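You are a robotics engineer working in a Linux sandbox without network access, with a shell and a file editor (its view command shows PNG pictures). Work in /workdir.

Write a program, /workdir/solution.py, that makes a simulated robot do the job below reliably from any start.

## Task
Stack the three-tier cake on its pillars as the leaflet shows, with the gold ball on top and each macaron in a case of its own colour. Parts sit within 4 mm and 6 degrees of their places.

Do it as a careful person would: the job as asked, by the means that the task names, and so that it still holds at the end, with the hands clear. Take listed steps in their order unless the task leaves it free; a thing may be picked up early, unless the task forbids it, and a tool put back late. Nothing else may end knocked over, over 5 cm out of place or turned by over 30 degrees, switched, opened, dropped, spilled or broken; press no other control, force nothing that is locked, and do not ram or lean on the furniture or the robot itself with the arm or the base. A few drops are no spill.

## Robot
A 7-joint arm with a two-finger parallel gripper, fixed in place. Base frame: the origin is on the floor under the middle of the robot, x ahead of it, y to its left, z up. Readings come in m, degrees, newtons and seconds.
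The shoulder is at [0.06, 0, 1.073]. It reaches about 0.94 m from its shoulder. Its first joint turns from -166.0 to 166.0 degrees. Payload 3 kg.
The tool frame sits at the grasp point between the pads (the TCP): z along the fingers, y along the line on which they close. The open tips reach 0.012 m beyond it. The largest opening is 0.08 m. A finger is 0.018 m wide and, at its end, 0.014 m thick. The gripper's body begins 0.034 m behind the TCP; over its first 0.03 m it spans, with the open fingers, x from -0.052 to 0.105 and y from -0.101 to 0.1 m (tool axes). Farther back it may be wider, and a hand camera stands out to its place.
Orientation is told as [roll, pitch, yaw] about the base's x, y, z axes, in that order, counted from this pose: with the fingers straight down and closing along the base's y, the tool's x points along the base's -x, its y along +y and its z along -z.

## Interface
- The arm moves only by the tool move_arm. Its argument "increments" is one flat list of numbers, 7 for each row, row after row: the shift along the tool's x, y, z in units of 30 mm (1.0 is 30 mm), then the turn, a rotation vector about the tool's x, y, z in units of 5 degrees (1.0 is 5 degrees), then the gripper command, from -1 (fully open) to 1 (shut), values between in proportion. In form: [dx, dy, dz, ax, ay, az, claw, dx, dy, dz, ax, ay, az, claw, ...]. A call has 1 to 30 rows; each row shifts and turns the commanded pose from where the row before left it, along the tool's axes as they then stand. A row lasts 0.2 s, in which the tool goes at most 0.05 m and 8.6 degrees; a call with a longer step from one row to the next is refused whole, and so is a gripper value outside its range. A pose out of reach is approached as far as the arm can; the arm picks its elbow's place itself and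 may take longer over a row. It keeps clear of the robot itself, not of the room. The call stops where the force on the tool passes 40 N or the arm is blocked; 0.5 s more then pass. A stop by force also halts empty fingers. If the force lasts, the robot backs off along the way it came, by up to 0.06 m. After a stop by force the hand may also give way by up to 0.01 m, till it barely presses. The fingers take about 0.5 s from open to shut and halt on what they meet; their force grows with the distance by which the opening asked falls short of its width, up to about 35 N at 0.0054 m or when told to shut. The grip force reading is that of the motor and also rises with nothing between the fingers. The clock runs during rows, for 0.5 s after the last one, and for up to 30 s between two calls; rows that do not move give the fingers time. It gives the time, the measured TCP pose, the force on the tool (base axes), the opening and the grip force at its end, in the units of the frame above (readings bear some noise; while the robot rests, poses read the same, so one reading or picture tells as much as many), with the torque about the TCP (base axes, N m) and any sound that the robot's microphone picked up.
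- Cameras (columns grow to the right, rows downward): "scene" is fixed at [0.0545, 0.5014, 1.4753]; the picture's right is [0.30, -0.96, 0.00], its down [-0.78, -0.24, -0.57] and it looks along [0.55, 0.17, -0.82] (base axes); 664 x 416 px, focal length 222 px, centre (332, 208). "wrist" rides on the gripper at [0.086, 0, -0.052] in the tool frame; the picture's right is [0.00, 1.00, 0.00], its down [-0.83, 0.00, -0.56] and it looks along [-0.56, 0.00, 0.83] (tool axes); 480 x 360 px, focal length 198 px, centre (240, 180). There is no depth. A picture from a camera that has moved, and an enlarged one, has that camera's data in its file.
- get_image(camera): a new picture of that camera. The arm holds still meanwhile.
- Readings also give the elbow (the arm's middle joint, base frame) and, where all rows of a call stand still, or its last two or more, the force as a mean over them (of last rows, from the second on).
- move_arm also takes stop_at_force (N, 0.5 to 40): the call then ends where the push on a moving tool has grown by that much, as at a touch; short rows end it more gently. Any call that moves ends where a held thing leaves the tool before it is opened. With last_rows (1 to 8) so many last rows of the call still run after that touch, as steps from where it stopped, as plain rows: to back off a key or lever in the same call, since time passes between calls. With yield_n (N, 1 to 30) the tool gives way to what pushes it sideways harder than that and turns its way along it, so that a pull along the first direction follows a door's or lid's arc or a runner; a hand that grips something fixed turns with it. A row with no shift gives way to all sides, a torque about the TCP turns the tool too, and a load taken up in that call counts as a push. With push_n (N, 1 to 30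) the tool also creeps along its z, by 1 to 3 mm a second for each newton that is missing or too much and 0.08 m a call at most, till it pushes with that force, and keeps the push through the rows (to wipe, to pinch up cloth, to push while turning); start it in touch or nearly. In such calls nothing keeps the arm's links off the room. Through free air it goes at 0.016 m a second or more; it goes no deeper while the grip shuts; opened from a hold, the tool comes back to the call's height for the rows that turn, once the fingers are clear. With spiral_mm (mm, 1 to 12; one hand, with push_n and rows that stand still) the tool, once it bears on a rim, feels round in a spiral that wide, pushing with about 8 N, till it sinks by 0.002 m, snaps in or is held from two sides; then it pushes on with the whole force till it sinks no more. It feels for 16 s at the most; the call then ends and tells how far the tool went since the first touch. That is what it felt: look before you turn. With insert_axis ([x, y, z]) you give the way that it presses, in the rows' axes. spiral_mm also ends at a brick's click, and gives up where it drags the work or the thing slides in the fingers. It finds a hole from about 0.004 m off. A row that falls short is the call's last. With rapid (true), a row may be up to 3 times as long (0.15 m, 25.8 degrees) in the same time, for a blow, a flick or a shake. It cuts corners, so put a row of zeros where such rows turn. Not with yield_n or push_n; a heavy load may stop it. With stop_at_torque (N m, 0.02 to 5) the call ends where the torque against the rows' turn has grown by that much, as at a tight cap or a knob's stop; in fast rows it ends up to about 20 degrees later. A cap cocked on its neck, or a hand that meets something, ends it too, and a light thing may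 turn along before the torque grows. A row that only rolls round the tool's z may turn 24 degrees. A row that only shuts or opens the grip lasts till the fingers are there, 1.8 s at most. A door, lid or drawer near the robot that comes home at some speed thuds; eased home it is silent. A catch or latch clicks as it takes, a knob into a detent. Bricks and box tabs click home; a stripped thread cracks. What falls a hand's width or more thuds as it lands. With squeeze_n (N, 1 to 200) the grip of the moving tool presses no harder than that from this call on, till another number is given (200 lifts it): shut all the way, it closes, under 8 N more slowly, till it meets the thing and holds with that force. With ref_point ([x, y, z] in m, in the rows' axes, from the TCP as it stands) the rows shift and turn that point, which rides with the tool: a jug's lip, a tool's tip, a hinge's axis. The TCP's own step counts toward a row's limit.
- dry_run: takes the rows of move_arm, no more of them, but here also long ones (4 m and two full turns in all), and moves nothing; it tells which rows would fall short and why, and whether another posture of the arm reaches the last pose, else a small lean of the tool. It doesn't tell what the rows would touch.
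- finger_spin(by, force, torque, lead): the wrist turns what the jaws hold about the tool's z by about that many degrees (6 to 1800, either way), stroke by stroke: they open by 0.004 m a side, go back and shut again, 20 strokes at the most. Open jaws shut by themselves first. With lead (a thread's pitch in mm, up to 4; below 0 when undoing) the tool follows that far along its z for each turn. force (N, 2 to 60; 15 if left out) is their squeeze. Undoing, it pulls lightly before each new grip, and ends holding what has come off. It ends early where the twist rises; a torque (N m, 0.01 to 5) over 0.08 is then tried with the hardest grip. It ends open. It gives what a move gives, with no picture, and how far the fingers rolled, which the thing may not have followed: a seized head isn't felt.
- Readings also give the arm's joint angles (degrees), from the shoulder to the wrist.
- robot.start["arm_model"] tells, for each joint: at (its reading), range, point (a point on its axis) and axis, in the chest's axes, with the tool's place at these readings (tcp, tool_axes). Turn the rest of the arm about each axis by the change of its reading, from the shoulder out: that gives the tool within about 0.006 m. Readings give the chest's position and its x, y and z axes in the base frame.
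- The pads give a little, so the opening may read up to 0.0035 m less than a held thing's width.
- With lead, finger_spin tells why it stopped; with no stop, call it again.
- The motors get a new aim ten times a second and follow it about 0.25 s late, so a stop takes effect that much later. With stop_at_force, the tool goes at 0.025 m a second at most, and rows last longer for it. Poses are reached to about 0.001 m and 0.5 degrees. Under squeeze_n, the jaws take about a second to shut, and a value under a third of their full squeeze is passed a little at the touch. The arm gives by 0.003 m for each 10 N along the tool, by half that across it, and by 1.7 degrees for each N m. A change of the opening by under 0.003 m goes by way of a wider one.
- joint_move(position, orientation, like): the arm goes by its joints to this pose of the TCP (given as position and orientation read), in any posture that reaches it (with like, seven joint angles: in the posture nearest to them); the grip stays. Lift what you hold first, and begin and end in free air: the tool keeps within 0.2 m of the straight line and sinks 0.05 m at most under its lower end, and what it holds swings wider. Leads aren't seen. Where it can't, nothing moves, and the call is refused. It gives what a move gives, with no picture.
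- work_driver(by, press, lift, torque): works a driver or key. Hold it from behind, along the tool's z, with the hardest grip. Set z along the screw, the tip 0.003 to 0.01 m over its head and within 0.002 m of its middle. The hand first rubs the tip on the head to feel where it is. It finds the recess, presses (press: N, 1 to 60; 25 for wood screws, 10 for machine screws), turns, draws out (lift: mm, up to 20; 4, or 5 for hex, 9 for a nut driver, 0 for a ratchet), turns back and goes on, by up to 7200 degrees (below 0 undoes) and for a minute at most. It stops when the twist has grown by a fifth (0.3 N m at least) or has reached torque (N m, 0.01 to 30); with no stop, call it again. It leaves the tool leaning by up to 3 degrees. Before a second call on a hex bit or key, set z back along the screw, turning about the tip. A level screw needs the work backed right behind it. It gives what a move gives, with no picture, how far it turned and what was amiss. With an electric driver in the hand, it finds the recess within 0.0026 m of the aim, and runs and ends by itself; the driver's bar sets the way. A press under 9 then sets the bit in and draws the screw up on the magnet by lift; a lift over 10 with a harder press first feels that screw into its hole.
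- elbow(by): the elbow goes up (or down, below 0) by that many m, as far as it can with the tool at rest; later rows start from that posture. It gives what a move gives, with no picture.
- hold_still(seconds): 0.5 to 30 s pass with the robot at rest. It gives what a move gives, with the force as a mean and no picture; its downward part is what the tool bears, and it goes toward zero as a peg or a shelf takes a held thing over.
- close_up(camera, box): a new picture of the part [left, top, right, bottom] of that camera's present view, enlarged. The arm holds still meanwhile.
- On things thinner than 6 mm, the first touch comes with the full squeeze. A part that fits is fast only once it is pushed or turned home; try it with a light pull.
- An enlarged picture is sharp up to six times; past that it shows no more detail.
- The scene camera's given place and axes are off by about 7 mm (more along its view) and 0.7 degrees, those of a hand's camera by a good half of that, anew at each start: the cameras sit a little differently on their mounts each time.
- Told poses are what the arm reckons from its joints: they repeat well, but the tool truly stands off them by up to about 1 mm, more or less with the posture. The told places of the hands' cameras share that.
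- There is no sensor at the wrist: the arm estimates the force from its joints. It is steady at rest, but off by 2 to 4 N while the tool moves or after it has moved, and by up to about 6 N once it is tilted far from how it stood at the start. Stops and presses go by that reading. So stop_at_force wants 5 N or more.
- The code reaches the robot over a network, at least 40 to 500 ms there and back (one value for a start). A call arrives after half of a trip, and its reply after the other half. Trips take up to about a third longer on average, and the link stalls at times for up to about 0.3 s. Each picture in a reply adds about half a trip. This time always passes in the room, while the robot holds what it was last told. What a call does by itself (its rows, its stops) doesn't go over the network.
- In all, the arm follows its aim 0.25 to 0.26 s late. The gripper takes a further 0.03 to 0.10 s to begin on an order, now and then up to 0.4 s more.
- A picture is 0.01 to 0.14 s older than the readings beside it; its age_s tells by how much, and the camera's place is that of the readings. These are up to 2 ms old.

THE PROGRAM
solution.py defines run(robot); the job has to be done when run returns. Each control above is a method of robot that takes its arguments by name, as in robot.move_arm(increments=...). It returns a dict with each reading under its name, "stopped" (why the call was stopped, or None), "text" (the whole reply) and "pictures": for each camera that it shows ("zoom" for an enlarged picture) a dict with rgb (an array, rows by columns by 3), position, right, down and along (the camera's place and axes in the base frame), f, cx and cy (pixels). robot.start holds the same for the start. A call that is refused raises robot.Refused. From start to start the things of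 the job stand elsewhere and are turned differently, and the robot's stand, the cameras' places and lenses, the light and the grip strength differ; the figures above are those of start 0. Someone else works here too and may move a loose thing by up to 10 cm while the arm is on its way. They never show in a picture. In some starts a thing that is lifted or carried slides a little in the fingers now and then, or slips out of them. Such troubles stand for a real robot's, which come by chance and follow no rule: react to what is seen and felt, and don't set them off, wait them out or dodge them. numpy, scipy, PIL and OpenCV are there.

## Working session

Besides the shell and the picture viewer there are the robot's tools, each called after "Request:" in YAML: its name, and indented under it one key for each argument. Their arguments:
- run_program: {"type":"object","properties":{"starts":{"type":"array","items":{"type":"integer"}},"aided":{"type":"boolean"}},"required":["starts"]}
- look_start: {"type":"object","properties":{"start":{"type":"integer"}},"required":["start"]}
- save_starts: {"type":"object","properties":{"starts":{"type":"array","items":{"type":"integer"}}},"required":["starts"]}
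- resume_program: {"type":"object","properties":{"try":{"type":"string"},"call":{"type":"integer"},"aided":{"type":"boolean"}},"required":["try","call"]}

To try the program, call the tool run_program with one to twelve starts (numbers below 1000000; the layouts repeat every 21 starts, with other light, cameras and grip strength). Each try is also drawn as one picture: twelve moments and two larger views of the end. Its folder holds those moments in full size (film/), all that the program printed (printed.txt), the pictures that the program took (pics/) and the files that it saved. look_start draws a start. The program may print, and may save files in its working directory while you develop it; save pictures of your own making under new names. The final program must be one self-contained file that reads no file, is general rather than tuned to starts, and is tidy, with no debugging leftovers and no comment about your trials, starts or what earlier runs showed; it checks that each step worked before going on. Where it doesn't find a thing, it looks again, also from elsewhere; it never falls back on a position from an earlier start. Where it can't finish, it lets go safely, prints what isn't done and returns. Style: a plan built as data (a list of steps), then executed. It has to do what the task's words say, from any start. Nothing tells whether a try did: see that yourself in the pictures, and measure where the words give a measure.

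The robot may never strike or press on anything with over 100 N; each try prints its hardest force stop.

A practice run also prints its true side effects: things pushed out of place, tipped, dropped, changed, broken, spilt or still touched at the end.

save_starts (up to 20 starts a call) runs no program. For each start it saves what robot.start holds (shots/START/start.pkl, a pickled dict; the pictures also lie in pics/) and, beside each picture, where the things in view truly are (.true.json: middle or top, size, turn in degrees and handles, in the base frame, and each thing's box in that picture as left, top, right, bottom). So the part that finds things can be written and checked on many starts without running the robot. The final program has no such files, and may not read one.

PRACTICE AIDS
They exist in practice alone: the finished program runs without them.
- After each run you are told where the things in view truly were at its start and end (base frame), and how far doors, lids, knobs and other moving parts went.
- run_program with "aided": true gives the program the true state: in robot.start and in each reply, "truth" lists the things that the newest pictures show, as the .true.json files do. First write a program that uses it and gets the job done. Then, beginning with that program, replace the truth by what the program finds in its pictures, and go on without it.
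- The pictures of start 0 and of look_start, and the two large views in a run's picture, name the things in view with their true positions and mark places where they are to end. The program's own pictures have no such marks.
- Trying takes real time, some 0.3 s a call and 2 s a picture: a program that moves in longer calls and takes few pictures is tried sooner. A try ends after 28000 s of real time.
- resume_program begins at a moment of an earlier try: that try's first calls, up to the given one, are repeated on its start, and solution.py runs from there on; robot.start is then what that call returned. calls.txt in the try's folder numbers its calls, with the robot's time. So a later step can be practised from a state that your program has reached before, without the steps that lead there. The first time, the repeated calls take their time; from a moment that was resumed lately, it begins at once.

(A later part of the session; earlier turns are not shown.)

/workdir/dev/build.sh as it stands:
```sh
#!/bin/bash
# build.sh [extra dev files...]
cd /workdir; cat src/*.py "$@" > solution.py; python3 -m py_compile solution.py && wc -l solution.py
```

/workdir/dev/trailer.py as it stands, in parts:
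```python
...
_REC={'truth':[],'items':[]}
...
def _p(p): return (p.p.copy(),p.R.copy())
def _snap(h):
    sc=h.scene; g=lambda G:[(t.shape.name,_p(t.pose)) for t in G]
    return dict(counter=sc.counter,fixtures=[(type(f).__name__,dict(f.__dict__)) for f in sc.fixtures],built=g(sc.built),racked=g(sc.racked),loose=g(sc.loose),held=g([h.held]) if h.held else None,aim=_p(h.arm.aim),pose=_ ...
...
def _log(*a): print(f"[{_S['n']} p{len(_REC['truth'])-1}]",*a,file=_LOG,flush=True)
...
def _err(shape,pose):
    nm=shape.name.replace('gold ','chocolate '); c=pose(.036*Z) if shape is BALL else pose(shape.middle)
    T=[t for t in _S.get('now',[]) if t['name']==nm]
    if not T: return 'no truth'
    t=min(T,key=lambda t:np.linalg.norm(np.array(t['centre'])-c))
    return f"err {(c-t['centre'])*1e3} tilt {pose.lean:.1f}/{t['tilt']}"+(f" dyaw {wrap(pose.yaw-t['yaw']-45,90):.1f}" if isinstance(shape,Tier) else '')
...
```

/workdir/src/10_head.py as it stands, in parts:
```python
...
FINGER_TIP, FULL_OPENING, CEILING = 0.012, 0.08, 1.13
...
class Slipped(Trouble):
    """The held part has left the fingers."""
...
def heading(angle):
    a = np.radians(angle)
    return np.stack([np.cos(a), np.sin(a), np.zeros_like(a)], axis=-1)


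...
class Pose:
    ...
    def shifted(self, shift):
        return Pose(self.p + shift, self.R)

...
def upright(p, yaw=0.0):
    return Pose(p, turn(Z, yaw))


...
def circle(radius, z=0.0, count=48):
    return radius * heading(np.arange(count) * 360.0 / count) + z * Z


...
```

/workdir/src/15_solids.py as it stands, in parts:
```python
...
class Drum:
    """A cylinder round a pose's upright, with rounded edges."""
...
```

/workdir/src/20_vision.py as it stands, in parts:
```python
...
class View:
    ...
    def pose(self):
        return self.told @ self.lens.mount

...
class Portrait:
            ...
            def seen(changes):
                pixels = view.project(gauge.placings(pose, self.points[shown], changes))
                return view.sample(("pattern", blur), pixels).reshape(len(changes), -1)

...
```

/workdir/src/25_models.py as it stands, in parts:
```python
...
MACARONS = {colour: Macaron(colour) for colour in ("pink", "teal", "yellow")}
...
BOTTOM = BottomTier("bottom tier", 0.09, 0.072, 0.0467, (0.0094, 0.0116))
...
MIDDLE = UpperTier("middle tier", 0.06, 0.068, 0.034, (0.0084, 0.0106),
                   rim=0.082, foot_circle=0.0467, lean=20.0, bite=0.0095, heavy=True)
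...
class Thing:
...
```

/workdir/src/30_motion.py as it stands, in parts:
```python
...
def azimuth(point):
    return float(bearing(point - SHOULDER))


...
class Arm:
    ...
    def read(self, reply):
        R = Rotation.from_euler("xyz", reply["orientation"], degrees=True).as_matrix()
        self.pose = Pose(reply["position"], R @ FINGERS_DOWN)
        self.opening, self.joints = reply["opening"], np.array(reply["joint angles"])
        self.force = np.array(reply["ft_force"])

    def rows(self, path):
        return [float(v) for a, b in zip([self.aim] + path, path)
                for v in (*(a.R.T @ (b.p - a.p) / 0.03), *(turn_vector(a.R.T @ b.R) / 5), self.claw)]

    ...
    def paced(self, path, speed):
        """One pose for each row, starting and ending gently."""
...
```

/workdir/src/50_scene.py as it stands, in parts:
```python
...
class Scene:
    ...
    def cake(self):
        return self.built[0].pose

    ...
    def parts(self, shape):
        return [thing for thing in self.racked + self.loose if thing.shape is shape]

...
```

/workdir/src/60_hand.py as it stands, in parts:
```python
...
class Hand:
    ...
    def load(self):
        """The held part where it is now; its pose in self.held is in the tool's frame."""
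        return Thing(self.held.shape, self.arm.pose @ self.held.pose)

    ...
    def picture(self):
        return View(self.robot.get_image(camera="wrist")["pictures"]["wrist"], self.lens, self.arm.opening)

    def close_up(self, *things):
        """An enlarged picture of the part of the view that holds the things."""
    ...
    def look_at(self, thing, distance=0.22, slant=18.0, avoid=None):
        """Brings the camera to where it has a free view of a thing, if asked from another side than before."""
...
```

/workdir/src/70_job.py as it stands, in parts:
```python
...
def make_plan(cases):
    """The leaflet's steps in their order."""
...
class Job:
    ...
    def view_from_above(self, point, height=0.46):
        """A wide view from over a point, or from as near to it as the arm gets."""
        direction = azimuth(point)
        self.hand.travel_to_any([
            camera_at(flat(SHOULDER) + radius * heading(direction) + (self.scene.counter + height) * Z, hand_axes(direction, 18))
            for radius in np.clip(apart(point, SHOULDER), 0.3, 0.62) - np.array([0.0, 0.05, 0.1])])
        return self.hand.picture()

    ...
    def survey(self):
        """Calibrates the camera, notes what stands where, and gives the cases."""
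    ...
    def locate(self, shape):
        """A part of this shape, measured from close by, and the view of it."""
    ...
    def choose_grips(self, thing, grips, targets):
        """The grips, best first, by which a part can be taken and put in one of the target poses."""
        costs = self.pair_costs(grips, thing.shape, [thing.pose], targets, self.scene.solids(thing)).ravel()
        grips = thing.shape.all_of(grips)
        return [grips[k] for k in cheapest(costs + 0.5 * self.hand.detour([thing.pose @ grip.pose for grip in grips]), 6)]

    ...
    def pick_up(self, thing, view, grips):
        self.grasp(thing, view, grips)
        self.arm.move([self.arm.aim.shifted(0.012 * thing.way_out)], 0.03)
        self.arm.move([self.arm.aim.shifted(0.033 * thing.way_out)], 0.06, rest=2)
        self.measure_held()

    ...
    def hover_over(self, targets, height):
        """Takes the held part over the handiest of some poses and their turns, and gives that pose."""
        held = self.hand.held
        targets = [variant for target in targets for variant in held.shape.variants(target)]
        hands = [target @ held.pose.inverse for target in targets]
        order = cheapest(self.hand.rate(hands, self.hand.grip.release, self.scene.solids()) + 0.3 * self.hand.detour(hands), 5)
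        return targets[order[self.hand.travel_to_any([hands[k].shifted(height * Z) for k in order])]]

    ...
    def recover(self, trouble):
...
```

View /workdir/start0/pics/000_scene.png

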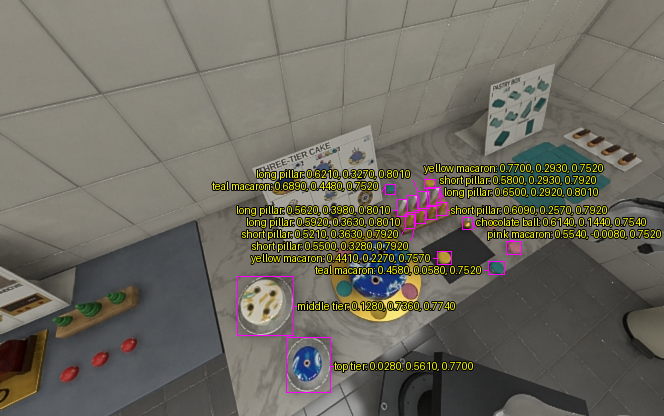

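```bash
cd /workdir; cat runs/017_start4/log.txt | cut -c1-190 | tail -90; ls runs/017_start4; ls runs/018_start0; cat runs/018_start0/printed.txt | head -30
```

```text
[464 p117] track 0.61 moved [-0.3 -0.4 -0.3] 0.2 (0.2)
[467 p117]    stopped: stopped in row 7: the force on the tool changed by as much as was asked; the commanded pose now lies on the ro [2.1, 0.7, 0.7]
[467 p117] lower False off [ 0.5 -0.6 14.3] F [2.1 0.7 0.7] hand [453.2 331.4 882.2] r 0.51 q [ 16.  86.  92. -69.] lean 90 (0.0)
[469 p118] measure_held [0.61, 0.61] open 14.1 g34.3 in hand [-4.7 12.1 71.7] axis [ 0.1 89.4] err [ 5.  -1.3  0.8] tilt 0.7/1 dyaw -5.3 (1.2)
[470 p119] track 0.64 moved [-0.3 -0.1 -0.3] 0.1 (0.2)
[473 p119]    stopped: stopped in row 6: the force on the tool changed by as much as was asked; the commanded pose now lies on the ro [2.0, 1.0, 1.6]
[473 p119] lower False off [ 0.2  0.6 16.1] F [2.  1.  1.6] hand [453.2 335.1 884.6] r 0.52 q [ 16.  86.  91. -69.] lean 90 (0.0)
[475 p120] measure_held [0.64, 0.61] open 14.1 g34.0 in hand [-4.4 12.2 74.1] axis [ 0.4 89.1] err [4.2 1.7 1.2] tilt 0.6/1 dyaw -4.3 (1.2)
[476 p121] track 0.62 moved [-0.2 -0.4 -0.4] 0.2 (0.2)
[479 p121]    stopped: stopped in row 13: the force on the tool changed by as much as was asked; the commanded pose now lies on the r [1.3, 0.3, 1.5]
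[479 p121] lower True off [0.  0.5 0.9] F [1.3 0.3 1.5] hand [453.8 331.8 869.5] r 0.51 q [ 16.  88.  90. -70.] lean 90 (0.0)
[484 p121] let_go [0.431, 0.403, 0.88] t0 (0.0)
[488 p123] check 0.79 off seat [ 0.1 -0.5  0. ] err [ 1.9 -0.   0.8] tilt 0.5/0 dyaw -0.4 (0.6)
[488 p123] == short pillar 1 into the middle tier
[492 p125] remeasure short pillar True [0.96, 0.89] err [ 1.3 -0.   0.7] tilt 0.4/0 (0.1)
[492 p125] choose_grips 6 [688.3 345.2 822.7] r 0.72 q [  29.   -0.   49. -100.] lean 0 (0.1)
[496 p126] remeasure short pillar True [0.97, 0.99] err [1.3 0.2 0.8] tilt 0.1/0 (0.1)
[503 p127] measure_held [0.97, 0.97] open 13.3 g22.2 in hand [-0.7 -1.1 30.8] axis [-0.5 -0.6] err [0.6 1.  0.2] tilt 1.0/1 (0.1)
[506 p128] measure_held [0.97, 0.97] open 13.3 g22.2 in hand [-0.6 -0.7 31.2] axis [-0.7 -0.6] err [-0.3  1.1 -0.8] tilt 0.4/1 (0.2)
[507 p129] track 0.81 moved [-0.3  0.7 -0.6] -0.0 (0.1)
[512 p129] lower True off [-0.2  0.8 -0.3] F [2.  0.2 3.2] hand [432.6 436.8 943. ] r 0.57 q [  49.    1.   45. -103.] lean 1 (0.0)
[517 p129] let_go [0.431, 0.438, 0.912] t0 (0.0)
[521 p131] check 1.0 off seat [ 0.9  0.1 -0. ] err [1.5 0.1 0.5] tilt 0.2/0 (0.3)
[521 p131] == short pillar 2 into the middle tier
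[525 p133] remeasure short pillar True [0.99, 0.97] err [1.4 0.2 0.3] tilt 0.1/0 (0.1)
[525 p133] choose_grips 6 [731.4 329.3 822.3] r 0.75 q [  26.   -0.   53. -119.] lean 0 (0.1)
[529 p134] remeasure short pillar True [1.0, 1.0] err [1.3 0.3 0.5] tilt 0.3/0 (0.1)
[536 p135] measure_held [0.97, 0.84] open 13.3 g22.2 in hand [-0.9 -1.1 30.3] axis [-0.3 -0.8] err [1.1 1.1 0. ] tilt 0.9/1 (0.1)
[539 p136] measure_held [0.97, 0.98] open 13.3 g22.3 in hand [-0.1 -0.3 30.8] axis [-0.4 -0.4] err [1.  0.2 0.4] tilt 0.2/0 (0.2)
[540 p137] track 0.88 moved [ 0.   0.7 -0.6] -0.6 (0.2)
[545 p137] lower True off [ 0.2  0.3 -0.1] F [1.4 0.3 2. ] hand [399.6 403.6 943. ] r 0.53 q [  50.    1.   43. -146.] lean 1 (0.0)
[550 p137] let_go [0.398, 0.403, 0.912] t0 (0.0)
[554 p139] check 0.99 off seat [ 1.   0.6 -0.7] err [0.4 0.9 0.2] tilt 0.4/0 (0.3)
[554 p139] == short pillar 3 into the middle tier
[558 p141] remeasure short pillar True [0.99, 0.96] err [1.3 0.3 0.1] tilt 0.1/0 (0.1)
[558 p141] choose_grips 6 [774.3 313.4 822.1] r 0.78 q [  24.   -0.   61. -151.] lean 0 (0.1)
[562 p142] remeasure short pillar True [0.99, 0.99] err [1.5 0.3 0.9] tilt 0.3/0 (0.2)
[569 p143] measure_held [0.96, 0.88] open 13.3 g20.1 in hand [ 0.3 -1.1 29.6] axis [ 0.2 -0.5] err [1.7 1.  0.6] tilt 0.8/1 (0.2)
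[572 p144] measure_held [0.96, 0.93] open 13.3 g19.8 in hand [-0.9 -1.  29.9] axis [-0.1 -0.6] err [ 1.4  0.7 -0. ] tilt 0.5/0 (0.1)
[573 p145] track 0.86 moved [ 0.2  0.6 -0.3] -0.5 (0.2)
[578 p145] lower True off [ 0.5 -0.   0.1] F [1.7 0.2 2.4] hand [433.3 368.6 942.7] r 0.52 q [ 45.  -0.  42. -90.] lean 0 (0.0)
[583 p145] let_go [0.433, 0.37, 0.912] t0 (0.0)
[587 p147] check 0.98 off seat [ 0.8 -0.5 -0.8] err [0.8 0.  0.2] tilt 0.4/0 (0.3)
[587 p147] == short pillar 4 into the middle tier
[591 p149] remeasure short pillar True [0.97, 0.96] err [1.6 0.4 0. ] tilt 0.2/0 (0.1)
[591 p149] choose_grips 6 [816.7 297.6 823.4] r 0.81 q [  23.  -11.   43. -144.] lean 15 (0.1)
[595 p150] remeasure short pillar True [0.98, 0.98] err [1.  0.6 0.3] tilt 0.6/0 (0.1)
[602 p151] measure_held [0.97, 0.98] open 13.3 g22.2 in hand [-6.7 -0.5 30.2] axis [14.1 -0.6] err [ 0.7  0.5 -0.4] tilt 0.7/1 (0.2)
[605 p152] measure_held [0.98, 0.98] open 13.3 g21.9 in hand [-8.7  0.4 29.2] axis [14.4 -0.4] err [ 1.1  0.2 -0. ] tilt 0.7/1 (0.1)
[606 p153] track 0.94 moved [ 0.3  1.1 -0.2] -0.5 (0.2)
[611 p153] lower True off [-0.  -0.4  0.6] F [1.2 0.2 0.7] hand [465.8 403.1 943.7] r 0.57 q [43.  7. 64. 25.] lean 14 (0.0)
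[616 p153] let_go [0.466, 0.403, 0.912] t0 (0.0)
[620 p155] check 0.97 off seat [-0.2  0.   0.1] err [1.  0.4 0.7] tilt 0.2/0 (0.3)
[620 p155] == top tier onto the short pillars
[624 p157] remeasure top tier True [0.97, 0.97] err [ 1.3  1.1 -0.1] tilt 0.2/0 dyaw -39.0 (0.1)
[630 p159] find_feet [1.0, 0.95] err [ 1.3  1.1 -0.1] tilt 0.2/0 dyaw -0.3 (1.4)
[630 p159] choose_grips 6 [781.4  -0.4 768.5] r 0.72 q [   5.  -24.   63. -145.] lean 23 (0.0)
[634 p160] remeasure top tier True [0.94, 0.9] err [1.1 1.1 0.2] tilt 0.1/0 dyaw -0.3 (0.3)
[639 p161] reach_for 0.8 F [ 2.  -0.3  2. ] (0.4)
[643 p161] grasp [780.7  -0.5 770.3] r 0.72 q [   5.  -24.   62. -144.] lean 23 real q [6.9, 59.9, -3.4, 69.5, -20.9, 61.3, -145.5] open 5.6 (0.4)
[646 p162] measure_held [0.8, 0.58] open 5.6 g12.9 in hand [-1.1 56.  18.4] axis [-2.2 12.6] err [-1.2 -2.2 -3.1] tilt 10.5/9 dyaw 0.3 (1.5)
[650 p163] measure_held [0.58, 0.76] open 5.2 g13.8 in hand [ 1.  52.4 27.6] axis [-1.5 22.3] err [ 1.2  0.7 -0.7] tilt 9.3/10 dyaw 0.0 (1.3)
[651 p164] track 0.82 moved [ 0.1  0.9 -0.3] -1.0 (0.2)
[654 p164] lower True off [ 0.8 -0.1 -1.4] F [ 0.9 -0.2  0.6] hand [400.6 452.7 976.5] r 0.57 q [  59.  -21.   66. -144.] lean 23 (0.0)
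[662 p164] let_go [0.433, 0.403, 0.972] t0 (0.0)
[666 p166] check 0.95 off seat [-0.5 -0.4 -0.9] err [ 0.6  0.2 -0.2] tilt 0.2/0 dyaw -0.2 (0.5)
[666 p166] == gold ball into the top tier
[670 p168] remeasure gold ball True [1.0, 1.0] err [ 0.1  0.3 -2. ] tilt 77.5/76 (0.1)
[670 p168] choose_grips 3 [623.9 150.4 762.1] r 0.58 q [13.  5. 92.  5.] lean 42 (0.1)
[674 p169] remeasure gold ball True [1.0, 1.0] err [0.8 0.1 0.1] tilt 76.8/76 (0.2)
[678 p169] grasp [624.  150.3 764.2] r 0.58 q [13.  7. 90.  3.] lean 42 real q [26.7, 60.4, -20.3, 73.0, 22.1, 92.5, -5.6] open 30.7 (0.2)
[681 p170] measure_held [1.0, 1.0] open 30.7 g17.6 in hand [-1.1  0.4  5.1] axis [-36.8  -0.3] err [ 1.6  1.  -0.6] tilt 78.6/76 (0.2)
[685 p171] measure_held [0.87, 0.77] open 30.3 g17.4 in hand [-0.6 -0.3  6.5] axis [-38.1  -2.9] err [-0.2  0.5 -0.5] tilt 3.0/4 (0.2)
[686 p172] track 0.93 moved [0.4 0.1 0.1] 0.4 (0.1)
[691 p172] lower True off [-0.2 -0.2  0.1] F [ 1.8 -1.  -0.5] hand [ 438.   405.  1022.7] r 0.55 q [  43.   10.  104. -169.] lean 38 (0.0)
[696 p172] let_go [0.432, 0.402, 0.998] t0 (0.0)
[703 p175] check TROUBLE Trouble it doesn't sit right
[703 p175] TROUBLE Trouble it doesn't sit right
[706 p175] == gold ball into the top tier
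[710 p177] remeasure gold ball True [1.0, 1.0] err [ 0.3  2.3 -0.9] tilt 4.1/0 (0.1)
[710 p177] choose_grips 6 [ 433.   402.7 1022.1] r 0.55 q [ 46.   5.  53. -89.] lean 4 (0.1)
[714 p178] remeasure gold ball True [0.91, 0.82] err [0.3 5.3 0.9] tilt 11.6/0 (0.1)
[718 p178] grasp [ 434.6  402.7 1023.3] r 0.55 q [  45.   14.   49. -105.] lean 12 real q [54.7, 1.1, -10.1, 126.2, 14.0, 48.4, -105.6] open 30.0 (0.2)
[721 p179] measure_held [0.68, 0.66] open 30.0 g19.5 in hand [-1.8 -1.4  5.6] axis [ 0.1 -0.3] err [-0.3  5.9  0.5] tilt 11.5/2 (0.2)
[724 p180] measure_held [0.63, 0.71] open 30.0 g19.6 in hand [-1.1 -1.2  5.5] axis [15.3  1.2] err [-5.2  8.2 -0.3] tilt 15.4/12 (0.1)
[725 p181] track 0.94 moved [-0.1 -0.   0.1] -0.0 (0.2)
[730 p181] lower True off [ 0.2 -0.  -1.4] F [-0.4 -0.2  1.8] hand [ 432.5  402.7 1022.1] r 0.55 q [ 51. -19.  55. -88.] lean 16 (0.0)
[735 p181] let_go [0.446, 0.389, 1.01] t69 (0.0)
[739 p183] check 0.81 off seat [ 1.2 -0.9 -1.8] err [-12.6  15.  -14. ] tilt 3.6/69 (0.3)
[739 p183] end real 1469 cpu 113
calls.txt
film
film.png
log.txt
pics
printed.txt
rec.pkl
solution.py
calls.txt
film
film.png
log.txt
pics
printed.txt
rec.pkl
solution.py
```

```bash
cd /workdir; for s in 0 1 4 7; do echo "--- $s"; awk '/== middle/{f=1} /== short pillar 1/{f=0} f' runs/017_start$s/log.txt | grep -E "measure_held|lower|track|grasp|check|let_go" | cut -c1-175 | tail -14; done
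```

```text
--- 0
[396 p104] measure_held [0.77, 0.72] open 5.9 g13.1 in hand [-1.7 55.4 16.6] axis [-0.8 13.7] err [-0.7 -0.5 -0.8] tilt 0.8/2 dyaw 1.2 (0.9)
[399 p104] lower True off [ 0.3  0.3 -1. ] F [-1.1  1.7 -0.6] hand [767.3 166.1 772.2] r 0.73 q [  16.  -17.   51. -163.] lean 14 (0.0)
[407 p104] let_go [0.776, 0.109, 0.77] t0 (0.0)
[424 p108] grasp [ 62.4 682.3 774. ] r 0.68 q [  90.  -36.   26. -187.] lean 19 real q [78.3, 46.4, 13.5, 99.4, -50.7, 31.5, -179.5] open 5.5 (0.7)
[426 p109] measure_held [0.81, 0.9] open 5.5 g13.5 in hand [ 0.3 77.2 28.3] axis [-0.3 20. ] err [ 0.1  1.  -0.5] tilt 0.4/0 dyaw 0.6 (1.4)
[428 p110] measure_held [0.9, 0.9] open 5.1 g13.1 in hand [ 0.7 76.9 28.2] axis [-0.3 19.9] err [ 0.1  0.8 -0.4] tilt 0.4/0 dyaw 0.5 (1.0)
[437 p110] let_go [0.011, 0.533, 0.774] t0 (0.0)
[454 p114] grasp [-56.  497.9 763. ] r 0.51 q [ 127.  -81.   92. -105.] lean 90 real q [117.9, 53.1, 9.3, 112.6, -86.3, 98.3, -104.2] open 13.7 (0.6)
[457 p115] measure_held [0.56, 0.83] open 13.7 g35.0 in hand [-0.6 11.5 77.1] axis [ 0.3 89.7] err [1.1 0.5 0.7] tilt 0.6/0 dyaw 0.0 (1.5)
[460 p116] measure_held [0.83, 0.79] open 13.7 g35.3 in hand [-0.7 10.2 76.4] axis [-0.6 88.7] err [-0.1 -0.5 -0.8] tilt 1.6/0 dyaw 0.2 (1.2)
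[461 p117] track 0.68 moved [ 0.4 -0.4 -0.3] -0.2 (0.2)
[464 p117] lower True off [0.5 0.  0.1] F [ 2.1  1.6 -1.7] hand [252.8 457.9 868.5] r 0.50 q [  92.  -75.   97. -112.] lean 91 (0.0)
[469 p117] let_go [0.326, 0.439, 0.88] t0 (0.0)
[473 p119] check 0.81 off seat [ 0.9  0.6 -0.3] err [-0.1  0.1 -0.1] tilt 0.3/0 dyaw 0.5 (0.6)
--- 1
[489 p131] measure_held [0.65, 0.66] open 5.2 g12.0 in hand [-0.9 54.7 21.7] axis [-2.1 16.8] err [ 0.8  0.8 -0.7] tilt 0.2/1 dyaw -0.7 (1.1)
[492 p131] lower True off [-0.4 -0.2 -2.1] F [-0.2 -0.3  0. ] hand [-74.1 681.9 773.7] r 0.69 q [ 104.  -25.   43. -172.] lean 17 (0.0)
[500 p131] let_go [-0.018, 0.704, 0.77] t0 (0.0)
[517 p135] grasp [161.3 666.2 772.8] r 0.67 q [ 81. -38.  23.  -9.] lean 20 real q [54.6, 50.0, 30.5, 100.5, -68.5, 37.5, 5.4] open 7.0 (0.7)
[519 p136] measure_held [0.88, 0.81] open 5.8 g11.1 in hand [ -0.2 -76.9  27.6] axis [ -0.4 -20.5] err [-0.3  0.6 -0.4] tilt 0.7/0 dyaw 0.1 (1.6)
[521 p137] measure_held [0.81, 0.78] open 5.8 g11.0 in hand [ -0.2 -76.8  29.5] axis [ -1.2 -20.8] err [-0.6  0.7 -1.6] tilt 1.3/0 dyaw 0.5 (0.8)
[530 p137] let_go [0.058, 0.562, 0.774] t0 (0.0)
[546 p141] grasp [-13.  534.4 762.9] r 0.54 q [ 121.  -82.   92. -107.] lean 90 real q [89.8, 62.5, 32.6, 108.3, -104.4, 115.8, -108.5] open 13.9 (0.6)
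[549 p142] measure_held [0.57, 0.81] open 13.9 g21.1 in hand [-0.8 11.9 76.1] axis [ 0.3 89.7] err [-0.4  1.6  0.6] tilt 0.5/0 dyaw -0.1 (1.3)
[554 p143] measure_held [0.81, 0.77] open 13.9 g21.0 in hand [-2.3 12.8 77.7] axis [ 1.  88.7] err [0.3 2.1 2. ] tilt 1.0/1 dyaw -0.7 (1.1)
[555 p144] track 0.64 moved [-0.  -0.2 -0.3] 0.1 (0.2)
[558 p144] lower True off [-0.1 -0.5  1.3] F [-1.2  0.5  3.8] hand [377.9 398.4 869.1] r 0.51 q [ 28. 103.  87. -76.] lean 90 (0.0)
[563 p144] let_go [0.361, 0.474, 0.88] t0 (0.0)
[567 p146] check 0.79 off seat [ 0.1 -0.1 -0.5] err [-0.6  0.8  0.4] tilt 0.5/0 dyaw -0.3 (0.5)
--- 4
[440 p110] let_go [0.109, 0.509, 0.774] t0 (0.0)
[455 p114] grasp [ 40.3 481.5 762.9] r 0.48 q [ 118.  -84.   91. -100.] lean 90 real q [80.6, 60.1, 35.8, 120.6, -105.6, 118.8, -101.9] open 14.1 (0.6)
[458 p115] measure_held [0.65, 0.7] open 14.1 g34.3 in hand [-2.5 12.3 75.8] axis [ 0.4 89.3] err [ 2.3 -1.9  1.6] tilt 1.0/0 dyaw -3.0 (1.4)
[463 p116] measure_held [0.7, 0.6] open 14.1 g34.1 in hand [-5.3 12.3 73.6] axis [ 0.6 89.3] err [5.6 0.6 1.7] tilt 0.3/1 dyaw -5.0 (1.2)
[464 p117] track 0.61 moved [-0.3 -0.4 -0.3] 0.2 (0.2)
[467 p117] lower False off [ 0.5 -0.6 14.3] F [2.1 0.7 0.7] hand [453.2 331.4 882.2] r 0.51 q [ 16.  86.  92. -69.] lean 90 (0.0)
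[469 p118] measure_held [0.61, 0.61] open 14.1 g34.3 in hand [-4.7 12.1 71.7] axis [ 0.1 89.4] err [ 5.  -1.3  0.8] tilt 0.7/1 dyaw -5.3 (1.2)
[470 p119] track 0.64 moved [-0.3 -0.1 -0.3] 0.1 (0.2)
[473 p119] lower False off [ 0.2  0.6 16.1] F [2.  1.  1.6] hand [453.2 335.1 884.6] r 0.52 q [ 16.  86.  91. -69.] lean 90 (0.0)
[475 p120] measure_held [0.64, 0.61] open 14.1 g34.0 in hand [-4.4 12.2 74.1] axis [ 0.4 89.1] err [4.2 1.7 1.2] tilt 0.6/1 dyaw -4.3 (1.2)
[476 p121] track 0.62 moved [-0.2 -0.4 -0.4] 0.2 (0.2)
[479 p121] lower True off [0.  0.5 0.9] F [1.3 0.3 1.5] hand [453.8 331.8 869.5] r 0.51 q [ 16.  88.  90. -70.] lean 90 (0.0)
[484 p121] let_go [0.431, 0.403, 0.88] t0 (0.0)
[488 p123] check 0.79 off seat [ 0.1 -0.5  0. ] err [ 1.9 -0.   0.8] tilt 0.5/0 dyaw -0.4 (0.6)
--- 7
[398 p104] measure_held [0.51, 0.59] open 5.7 g11.7 in hand [-0.2 55.9 16.1] axis [-1.2 13.3] err [-0.4  0.3  0.3] tilt 1.2/2 dyaw 0.3 (1.0)
[401 p104] lower True off [-0.1 -1.1 -1.2] F [-1.7 -0.9 -0.7] hand [778.6   2.8 772.6] r 0.72 q [   3.  -13.   59. -142.] lean 14 (0.0)
[409 p104] let_go [0.751, -0.049, 0.77] t0 (0.0)
[426 p108] grasp [191.6 653.9 771.8] r 0.67 q [ 80. -36.  31.   6.] lean 19 real q [122.0, 57.5, -43.0, 102.1, 33.5, 30.1, -37.3] open 7.6 (0.5)
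[428 p109] measure_held [0.83, 0.84] open 5.4 g12.9 in hand [  0.  -76.6  29. ] axis [ -1.1 -21. ] err [-0.4 -1.7 -1.5] tilt 1.7/0 dyaw -0.1 (1.6)
[430 p110] measure_held [0.84, 0.82] open 5.4 g12.6 in hand [ -0.3 -76.7  28.9] axis [ -1.  -20.7] err [ 0.  -1.4 -1.2] tilt 1.4/0 dyaw 0.1 (1.1)
[439 p110] let_go [0.117, 0.499, 0.774] t0 (0.0)
[455 p114] grasp [ 47.4 465.5 763.3] r 0.47 q [118. -88.  90. -96.] lean 90 real q [129.8, 48.7, -11.1, 125.9, -82.7, 82.3, -96.8] open 13.8 (0.7)
[458 p115] measure_held [0.59, 0.76] open 13.8 g20.9 in hand [-1.2 11.9 76.6] axis [ 0.  89.4] err [-0.1 -1.4  2. ] tilt 0.4/0 dyaw -1.3 (1.7)
[463 p116] measure_held [0.76, 0.7] open 13.8 g20.9 in hand [-0.3 12.4 76.7] axis [ 0.6 89.2] err [-0.5 -0.2  3. ] tilt 0.2/1 dyaw -1.5 (1.0)
[464 p117] track 0.64 moved [-0.1  0.4 -0.1] 0.1 (0.1)
[467 p117] lower True off [-0.1  0.1  1.2] F [1.3 1.6 1.1] hand [451.9 329.1 869.3] r 0.51 q [ 16.  89.  91. -72.] lean 90 (0.0)
[472 p117] let_go [0.431, 0.403, 0.88] t0 (0.0)
[476 p119] check 0.78 off seat [ 0.1 -1.3 -1. ] err [-0.2 -1.5  0.2] tilt 0.7/0 dyaw -0.2 (0.6)
```

View /workdir/runs/017_start4/film.png

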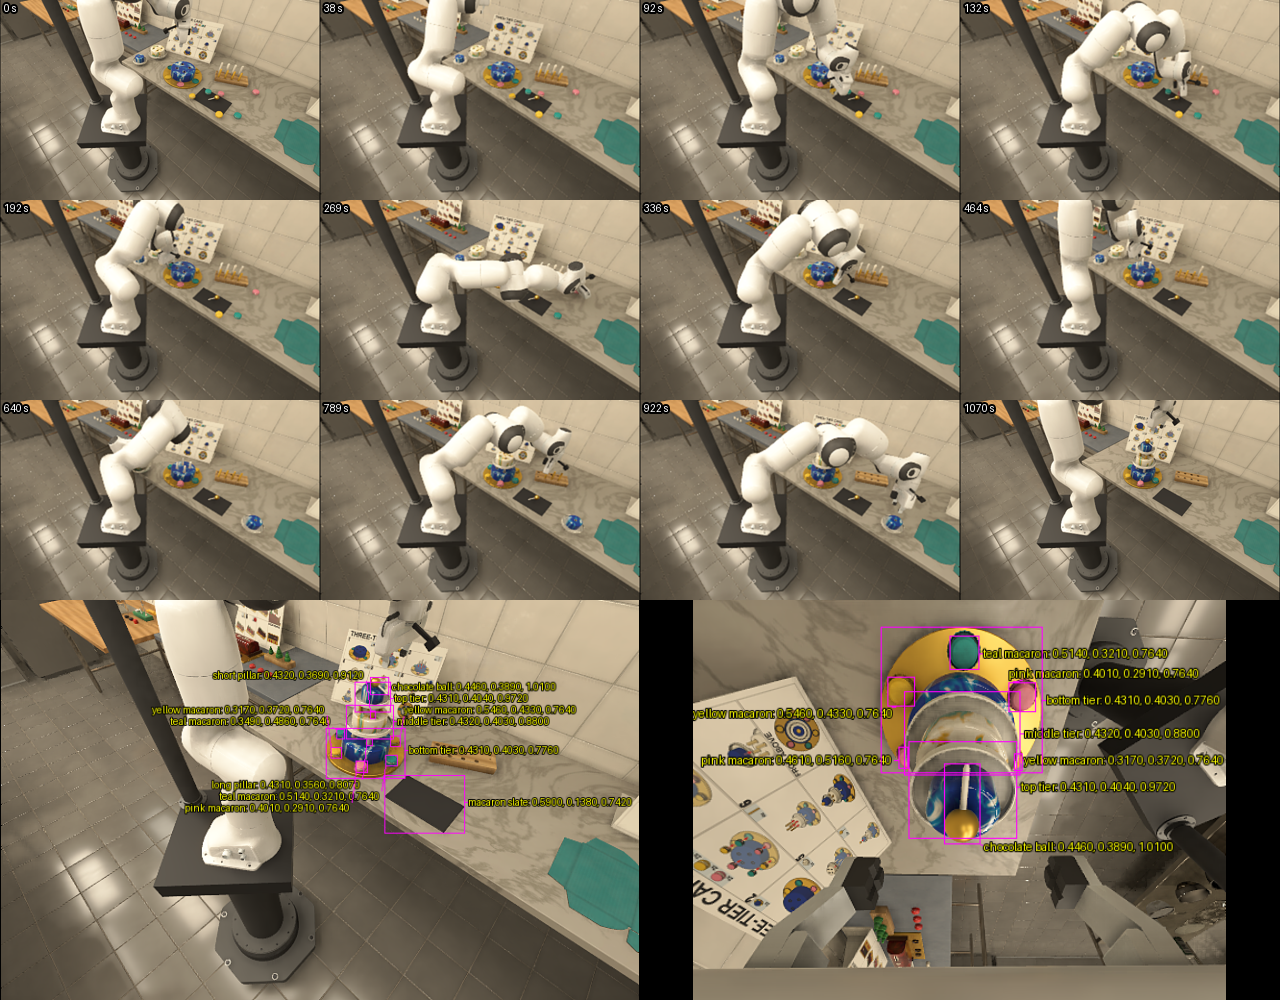

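```bash
cd /workdir; for s in 1 3; do echo "--- $s"; grep -n -B7 -A4 "Slipped" runs/017_start$s/log.txt | cut -c1-200 | head -70; cat runs/017_start$s/printed.txt | cut -c1-300 | head -20; done
```

```text
--- 1
253-[733 p190] find_feet [1.0, 0.97] err [-0.6  1.2 -0.4] tilt 0.3/0 dyaw -0.4 (1.4)
254-[733 p190] choose_grips 6 [-78.9 704.4 768.5] r 0.72 q [ 106.  -26.   58. -149.] lean 23 (0.0)
255-[737 p191] remeasure top tier True [0.96, 0.93] err [-0.8  1.1 -0.1] tilt 0.2/0 dyaw -0.4 (0.3)
256-[742 p192] reach_for 0.79 F [ 0.2 -1.4  4. ] (0.5)
257-[746 p192] grasp [-79.  704.5 770.6] r 0.72 q [ 106.  -26.   57. -149.] lean 22 real q [76.4, 69.6, 46.9, 71.0, -70.0, 75.4, -135.1] open 5.8 (0.5)
258-[749 p193] measure_held [0.79, 0.59] open 5.8 g12.1 in hand [-2.1 57.8 18.4] axis [-0.8 13.1] err [ 3.7 -0.5 -1.8] tilt 9.9/9 dyaw 1.4 (1.6)
259-[751 p193]    stopped: stopped in row 9: the held thing left the tool; the commanded pose is now the measured one [-0.6, -0.5, -1.3]
260:[751 p193] travel TROUBLE Slipped it slipped from the fingers
261:[751 p193] TROUBLE Slipped it slipped from the fingers
262-[754 p193] == top tier onto the short pillars
263-[761 p196] remeasure top tier True [0.97, 0.97] err [-1.   0.8 -0.3] tilt 0.2/0 dyaw 5.0 (0.2)
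264-[767 p198] find_feet [0.95, 0.96] err [-1.   0.8 -0.3] tilt 0.2/0 dyaw 0.2 (1.5)
265-[767 p198] choose_grips 6 [-62.8 654.  768.2] r 0.67 q [ 105.  -32.   48. -148.] lean 23 (0.0)
--
276-[807 p207] remeasure gold ball True [0.99, 0.99] err [-1.3  0.9 -2.1] tilt 80.4/76 (0.1)
277-[807 p207] choose_grips 0  (0.1)
278-[807 p207] choose_grips 6 [611.   79.9 757.2] r 0.56 q [   8.   -5.   16. -159.] lean 5 (1.6)
279-[811 p208] remeasure gold ball True [0.99, 0.97] err [-0.3  0.4  1.1] tilt 78.8/76 (0.2)
280-[815 p208] grasp [612.6  78.9 761.2] r 0.56 q [   8.    3.   19. -166.] lean 3 real q [-51.7, 59.5, 57.5, 118.7, -74.3, 46.8, -119.1] open 28.7 (0.2)
281-[818 p209] measure_held [0.67, 0.74] open 28.7 g20.6 in hand [-1.8 -0.9  6.2] axis [-70.6  18.7] err [-1.2  0.4  3.4] tilt 87.5/76 (0.2)
282-[820 p209]    stopped: stopped in row 7: the held thing left the tool; the commanded pose is now the measured one [0.6, -1.0, -0.1]
283:[820 p209] travel TROUBLE Slipped it slipped from the fingers
284:[820 p209] put_down TROUBLE Slipped it slipped from the fingers
285:[820 p209] TROUBLE Slipped it slipped from the fingers
286-[823 p209] == gold ball into the top tier
287-[830 p212] remeasure gold ball True [1.0, 1.0] err [ 0.7  1.7 -2.6] tilt 77.6/76 (0.1)
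288-[830 p212] choose_grips 0  (0.1)
289-[830 p212] choose_grips 6 [663.7  90.7 757.7] r 0.61 q [ 9. -4. 26. 36.] lean 2 (1.5)
long pillar 3 into the bottom tier: it doesn't sit right
middle tier onto the long pillars: it is no longer where it was
top tier onto the short pillars: it slipped from the fingers
gold ball into the top tier: it slipped from the fingers
gold ball into the top tier: there is no way to grip it
gold ball into the top tier: there is no way to grip it
--- 3
85-[282 p76] check 0.65 off seat [ 0.7 -0.6 -0.3] err [ 0.2  0.4 -0.7] tilt 0.4/0 (0.4)
86-[282 p76] == long pillar 1 into the bottom tier
87-[286 p78] remeasure long pillar True [0.95, 0.94] err [ 0.5  0.6 -0.6] tilt 0.2/0 (0.1)
88-[286 p78] choose_grips 6 [755.4 245.7 839.4] r 0.74 q [ 19.  -0.  53. -88.] lean 0 (0.1)
89-[290 p79] remeasure long pillar True [0.96, 0.97] err [ 0.4  0.5 -0.8] tilt 0.4/0 (0.2)
90-[297 p80] measure_held [0.84, 0.7] open 14.6 g22.9 in hand [-0.5 -0.4 38.7] axis [ 0.3 -0. ] err [-0.1  1.  23.7] tilt 0.4/0 (0.1)
91-[299 p80]    stopped: stopped in row 11: the held thing left the tool; the commanded pose is now the measured one [1.9, 1.3, 0.0]
92:[299 p80] travel TROUBLE Slipped it slipped from the fingers
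93:[299 p80] TROUBLE Slipped it slipped from the fingers
94-[302 p80] == long pillar 1 into the bottom tier
95-[306 p82] remeasure long pillar True [0.94, 0.93] err [ 0.3  0.5 -0.4] tilt 0.1/0 (0.1)
96-[306 p82] choose_grips 6 [789.3 214.5 839.6] r 0.76 q [ 16.  -0.  57. -91.] lean 0 (0.1)
97-[310 p83] remeasure long pillar True [0.96, 0.97] err [ 0.3  0.3 -0.4] tilt 0.3/0 (0.1)
yellow macaron into case 4: it is no longer where it was
yellow macaron into case 4: there is no clear way to the next pose
yellow macaron into case 4: no yellow macaron is in sight
long pillar 1 into the bottom tier: it slipped from the fingers
long pillar 4 into the bottom tier: no long pillar is in sight
long pillar 4 into the bottom tier: no long pillar is in sight
long pillar 4 into the bottom tier: no long pillar is in sight
```

```bash
cd /workdir; for d in runs/00[2-6]*; do echo $d $(ls $d/pics/*.png | wc -l); done; ls runs/002_start3/pics | head -40; ls runs/003_start3/pics | head -30; ls pics | head
```

```text
runs/002_start3 6
runs/003_start3 11
runs/004_start0 13
runs/005_start0 67
runs/006_start0 17
runs/006_start3 17
000_scene.json
000_scene.png
000_wrist.json
000_wrist.png
001_zoom.json
001_zoom.png
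002_zoom.json
002_zoom.png
003_zoom.json
003_zoom.png
004_zoom.json
004_zoom.png
000_scene.json
000_scene.png
000_wrist.json
000_wrist.png
002_scene.json
002_scene.png
003_zoom.json
003_zoom.png
005_scene.json
005_scene.png
006_zoom.json
006_zoom.png
008_wrist.json
008_wrist.png
009_zoom.json
009_zoom.png
010_zoom.json
010_zoom.png
011_zoom.json
011_zoom.png
012_zoom.json
012_zoom.png
```

```bash
cd /workdir; python3 -c "
import cv2,glob,numpy as np
fs=sorted(glob.glob('runs/003_start3/pics/0*_zoom.png'))[-4:]
ims=[cv2.resize(cv2.imread(f),(720,540),interpolation=cv2.INTER_CUBIC) for f in fs]
cv2.imwrite('/tmp/m.png',np.vstack([np.hstack(ims[:2]),np.hstack(ims[2:])]))"
```

```text
(no output)
```

View /tmp/m.png

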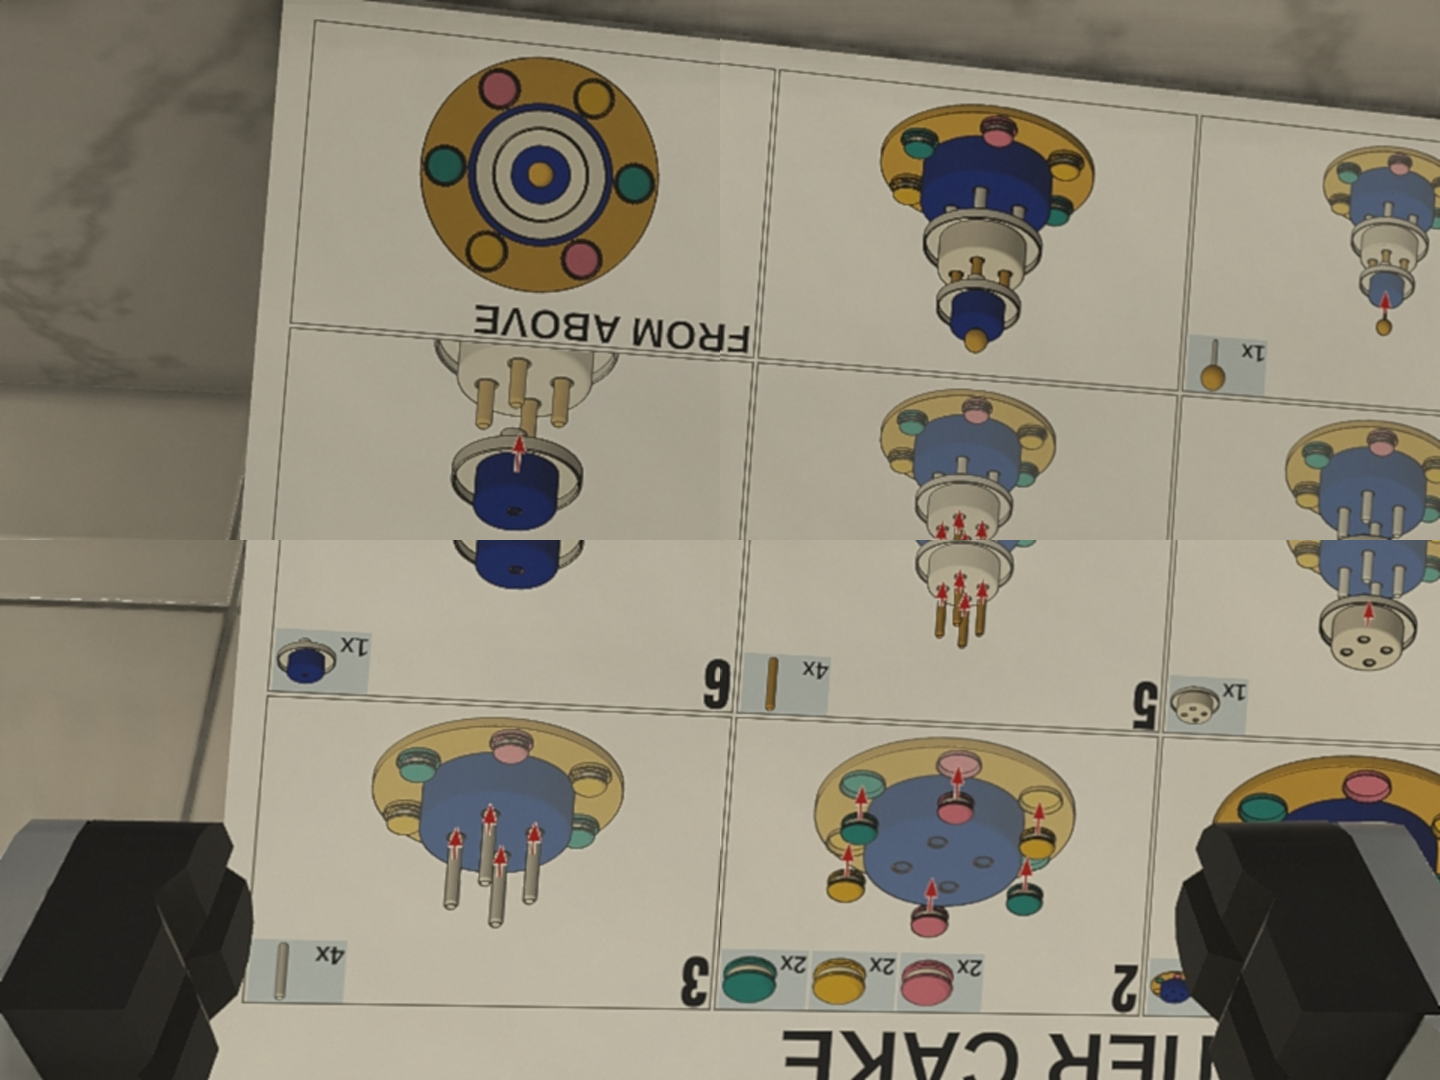

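```bash
cd /workdir; python3 - <<'E'
import pickle,glob,numpy as np
for d in sorted(glob.glob('runs/01[2-7]_start*')):
    try: r=pickle.load(open(d+'/rec.pkl','rb'))
    except Exception as e: continue
    P=np.array([t['centre'] for T in r['truth'] for t in T if t['name']=='bottom tier'])
    names=set(t['name'] for T in r['truth'] for t in T)
    if len(P): print(d[5:],np.ptp(P,axis=0).round(3),end='; ')
print(names); print([t for t in r['truth'][20]][:2])
E
cat > dev/x_drop.py <<'E'

# ======== dev: drop experiment ========
def _dropping(job, share):
    arm=job.arm; follow=arm.follow
    def f(path,speed=0.18,rest=0,**o):
        poses=arm.paced(path,speed); k=max(1,int(share*len(poses))); poses+=[poses[-1]]*3
        for a in range(0,k,25):
            ch=poses[a:min(a+25,k)]; rows=arm.rows(ch); arm.aim=ch[-1]
            if a+25>=k:
                arm.claw=float(np.clip(1-2*(arm.opening+.005)/FULL_OPENING,-1,1)); ch=poses[k:k+3]; rows+=arm.rows(ch); arm.aim=ch[-1]
            arm.read(job.robot.move_arm(increments=rows))
        arm.follow=follow
        raise Slipped('dev drop')
    arm.follow=f
def _run(robot):
    job=Job(robot); plan=make_plan(job.survey()); sc=job.scene
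    rng=np.random.default_rng(int(abs(sc.cake.p[0])*1e5)); seen=[]
    order=[plan[0],plan[1],plan[2],*plan[6:10],*plan[11:15],plan[16],plan[15]]
    for step in order:
        shape=step.shape; _log('==',step.label)
        try:
            seat=sc.cake@step.seat if step.base is BOTTOM else sc.cake@Pose((.11 if step.base is MIDDLE else .2)*Z)@step.seat
            thing,view=job.locate(shape)
            grips=job.choose_grips(thing,shape.grips,[seat]) or job.choose_grips(thing,shape.spare_grips,[thing.pose])
            job.pick_up(thing,view,grips)
            share=rng.uniform(.1,1) if rng.random()<.6 else rng.uniform(.1,.35)
            _dropping(job,share); job.hover_over([seat],step.depth+shape.headroom)
        except Slipped as e:
            at=job.hand.load.middle; job.recover(e)
        except Trouble as e:
            job.arm.__dict__.pop('follow',None); job.recover(e)
            if job.hand.held: return
            continue
        nm=shape.name.replace('gold ','chocolate '); rec=dict(name='drop',shape=shape.name,at=at,pick=_p(thing.pose),seat=_p(seat),wide=[],near=[],zoom=[],before=_snap(job.hand),earlier=list(seen)); found=[]
        def scan():
            known=[t.middle for t in sc.parts(shape)]+[c for n,c in seen if n==nm]
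            found.extend(t for t in _S['now'] if t['name']==nm and all(np.linalg.norm(t['centre']-k)>.015 for k in known))
        try:
            for off in (0,-.15,.15):
                rec['wide'].append(job.view_from_above(at+off*np.cross(Z,heading(azimuth(at))),.42).n); scan()
                for box in ([0,0,240,180],[240,0,480,180],[0,180,240,360],[240,180,480,360]):
                    if not found: robot.close_up(camera='wrist',box=box); scan()
            if found:
                t=rec['true']=found[-1]; c=np.array(t['centre']); seen.append((nm,c))
                dummy=Thing(MACARONS['pink'],Pose(c-.012*Z)); last=None
                for slant in (18.,35.):
                    job.hand.look_at(dummy,.16+shape.size,slant,last); v=job.hand.picture(); last=v.pose.p; rec['near'].append(v.n)
                    rec['zoom'].append(job.hand.close_up(*[Thing(dummy.shape,dummy.pose.shifted(s)) for s in circle(shape.size*.8,0,6)]).n)
                if t['tilt']<20 or t['tilt']>160: sc.fixtures.append(Drum(Pose(c),.02,-.055,.055))
        except Trouble as e: _log('look',e)
        _REC['items'].append(rec)
        C=upright(sc.cake.p,-45).inverse
        _log('DROP',shape.name,f'share {share:.2f} at',C(at)*1e3,'->',(C(found[-1]['centre'])*1e3,found[-1]['tilt']) if found else None)
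E
dev/build.sh dev/trailer.py dev/x_drop.py
```

```text
{'yellow macaron', 'long pillar', 'teal macaron', 'chocolate ball', 'middle tier', 'top tier', 'pink macaron', 'short pillar'}
[{'name': 'middle tier', 'centre': [0.173, 0.776, 0.774], 'size': [0.164, 0.164, 0.068], 'yaw': -176.0, 'tilt': 0, 'foot_top_z': [0.74, 0.808]}, {'name': 'top tier', 'centre': [0.054, 0.591, 0.77], 'size': [0.116, 0.116, 0.06], 'yaw': 45.0, 'tilt': 0, 'foot_top_z': [0.74, 0.8]}]
2038 solution.py
```

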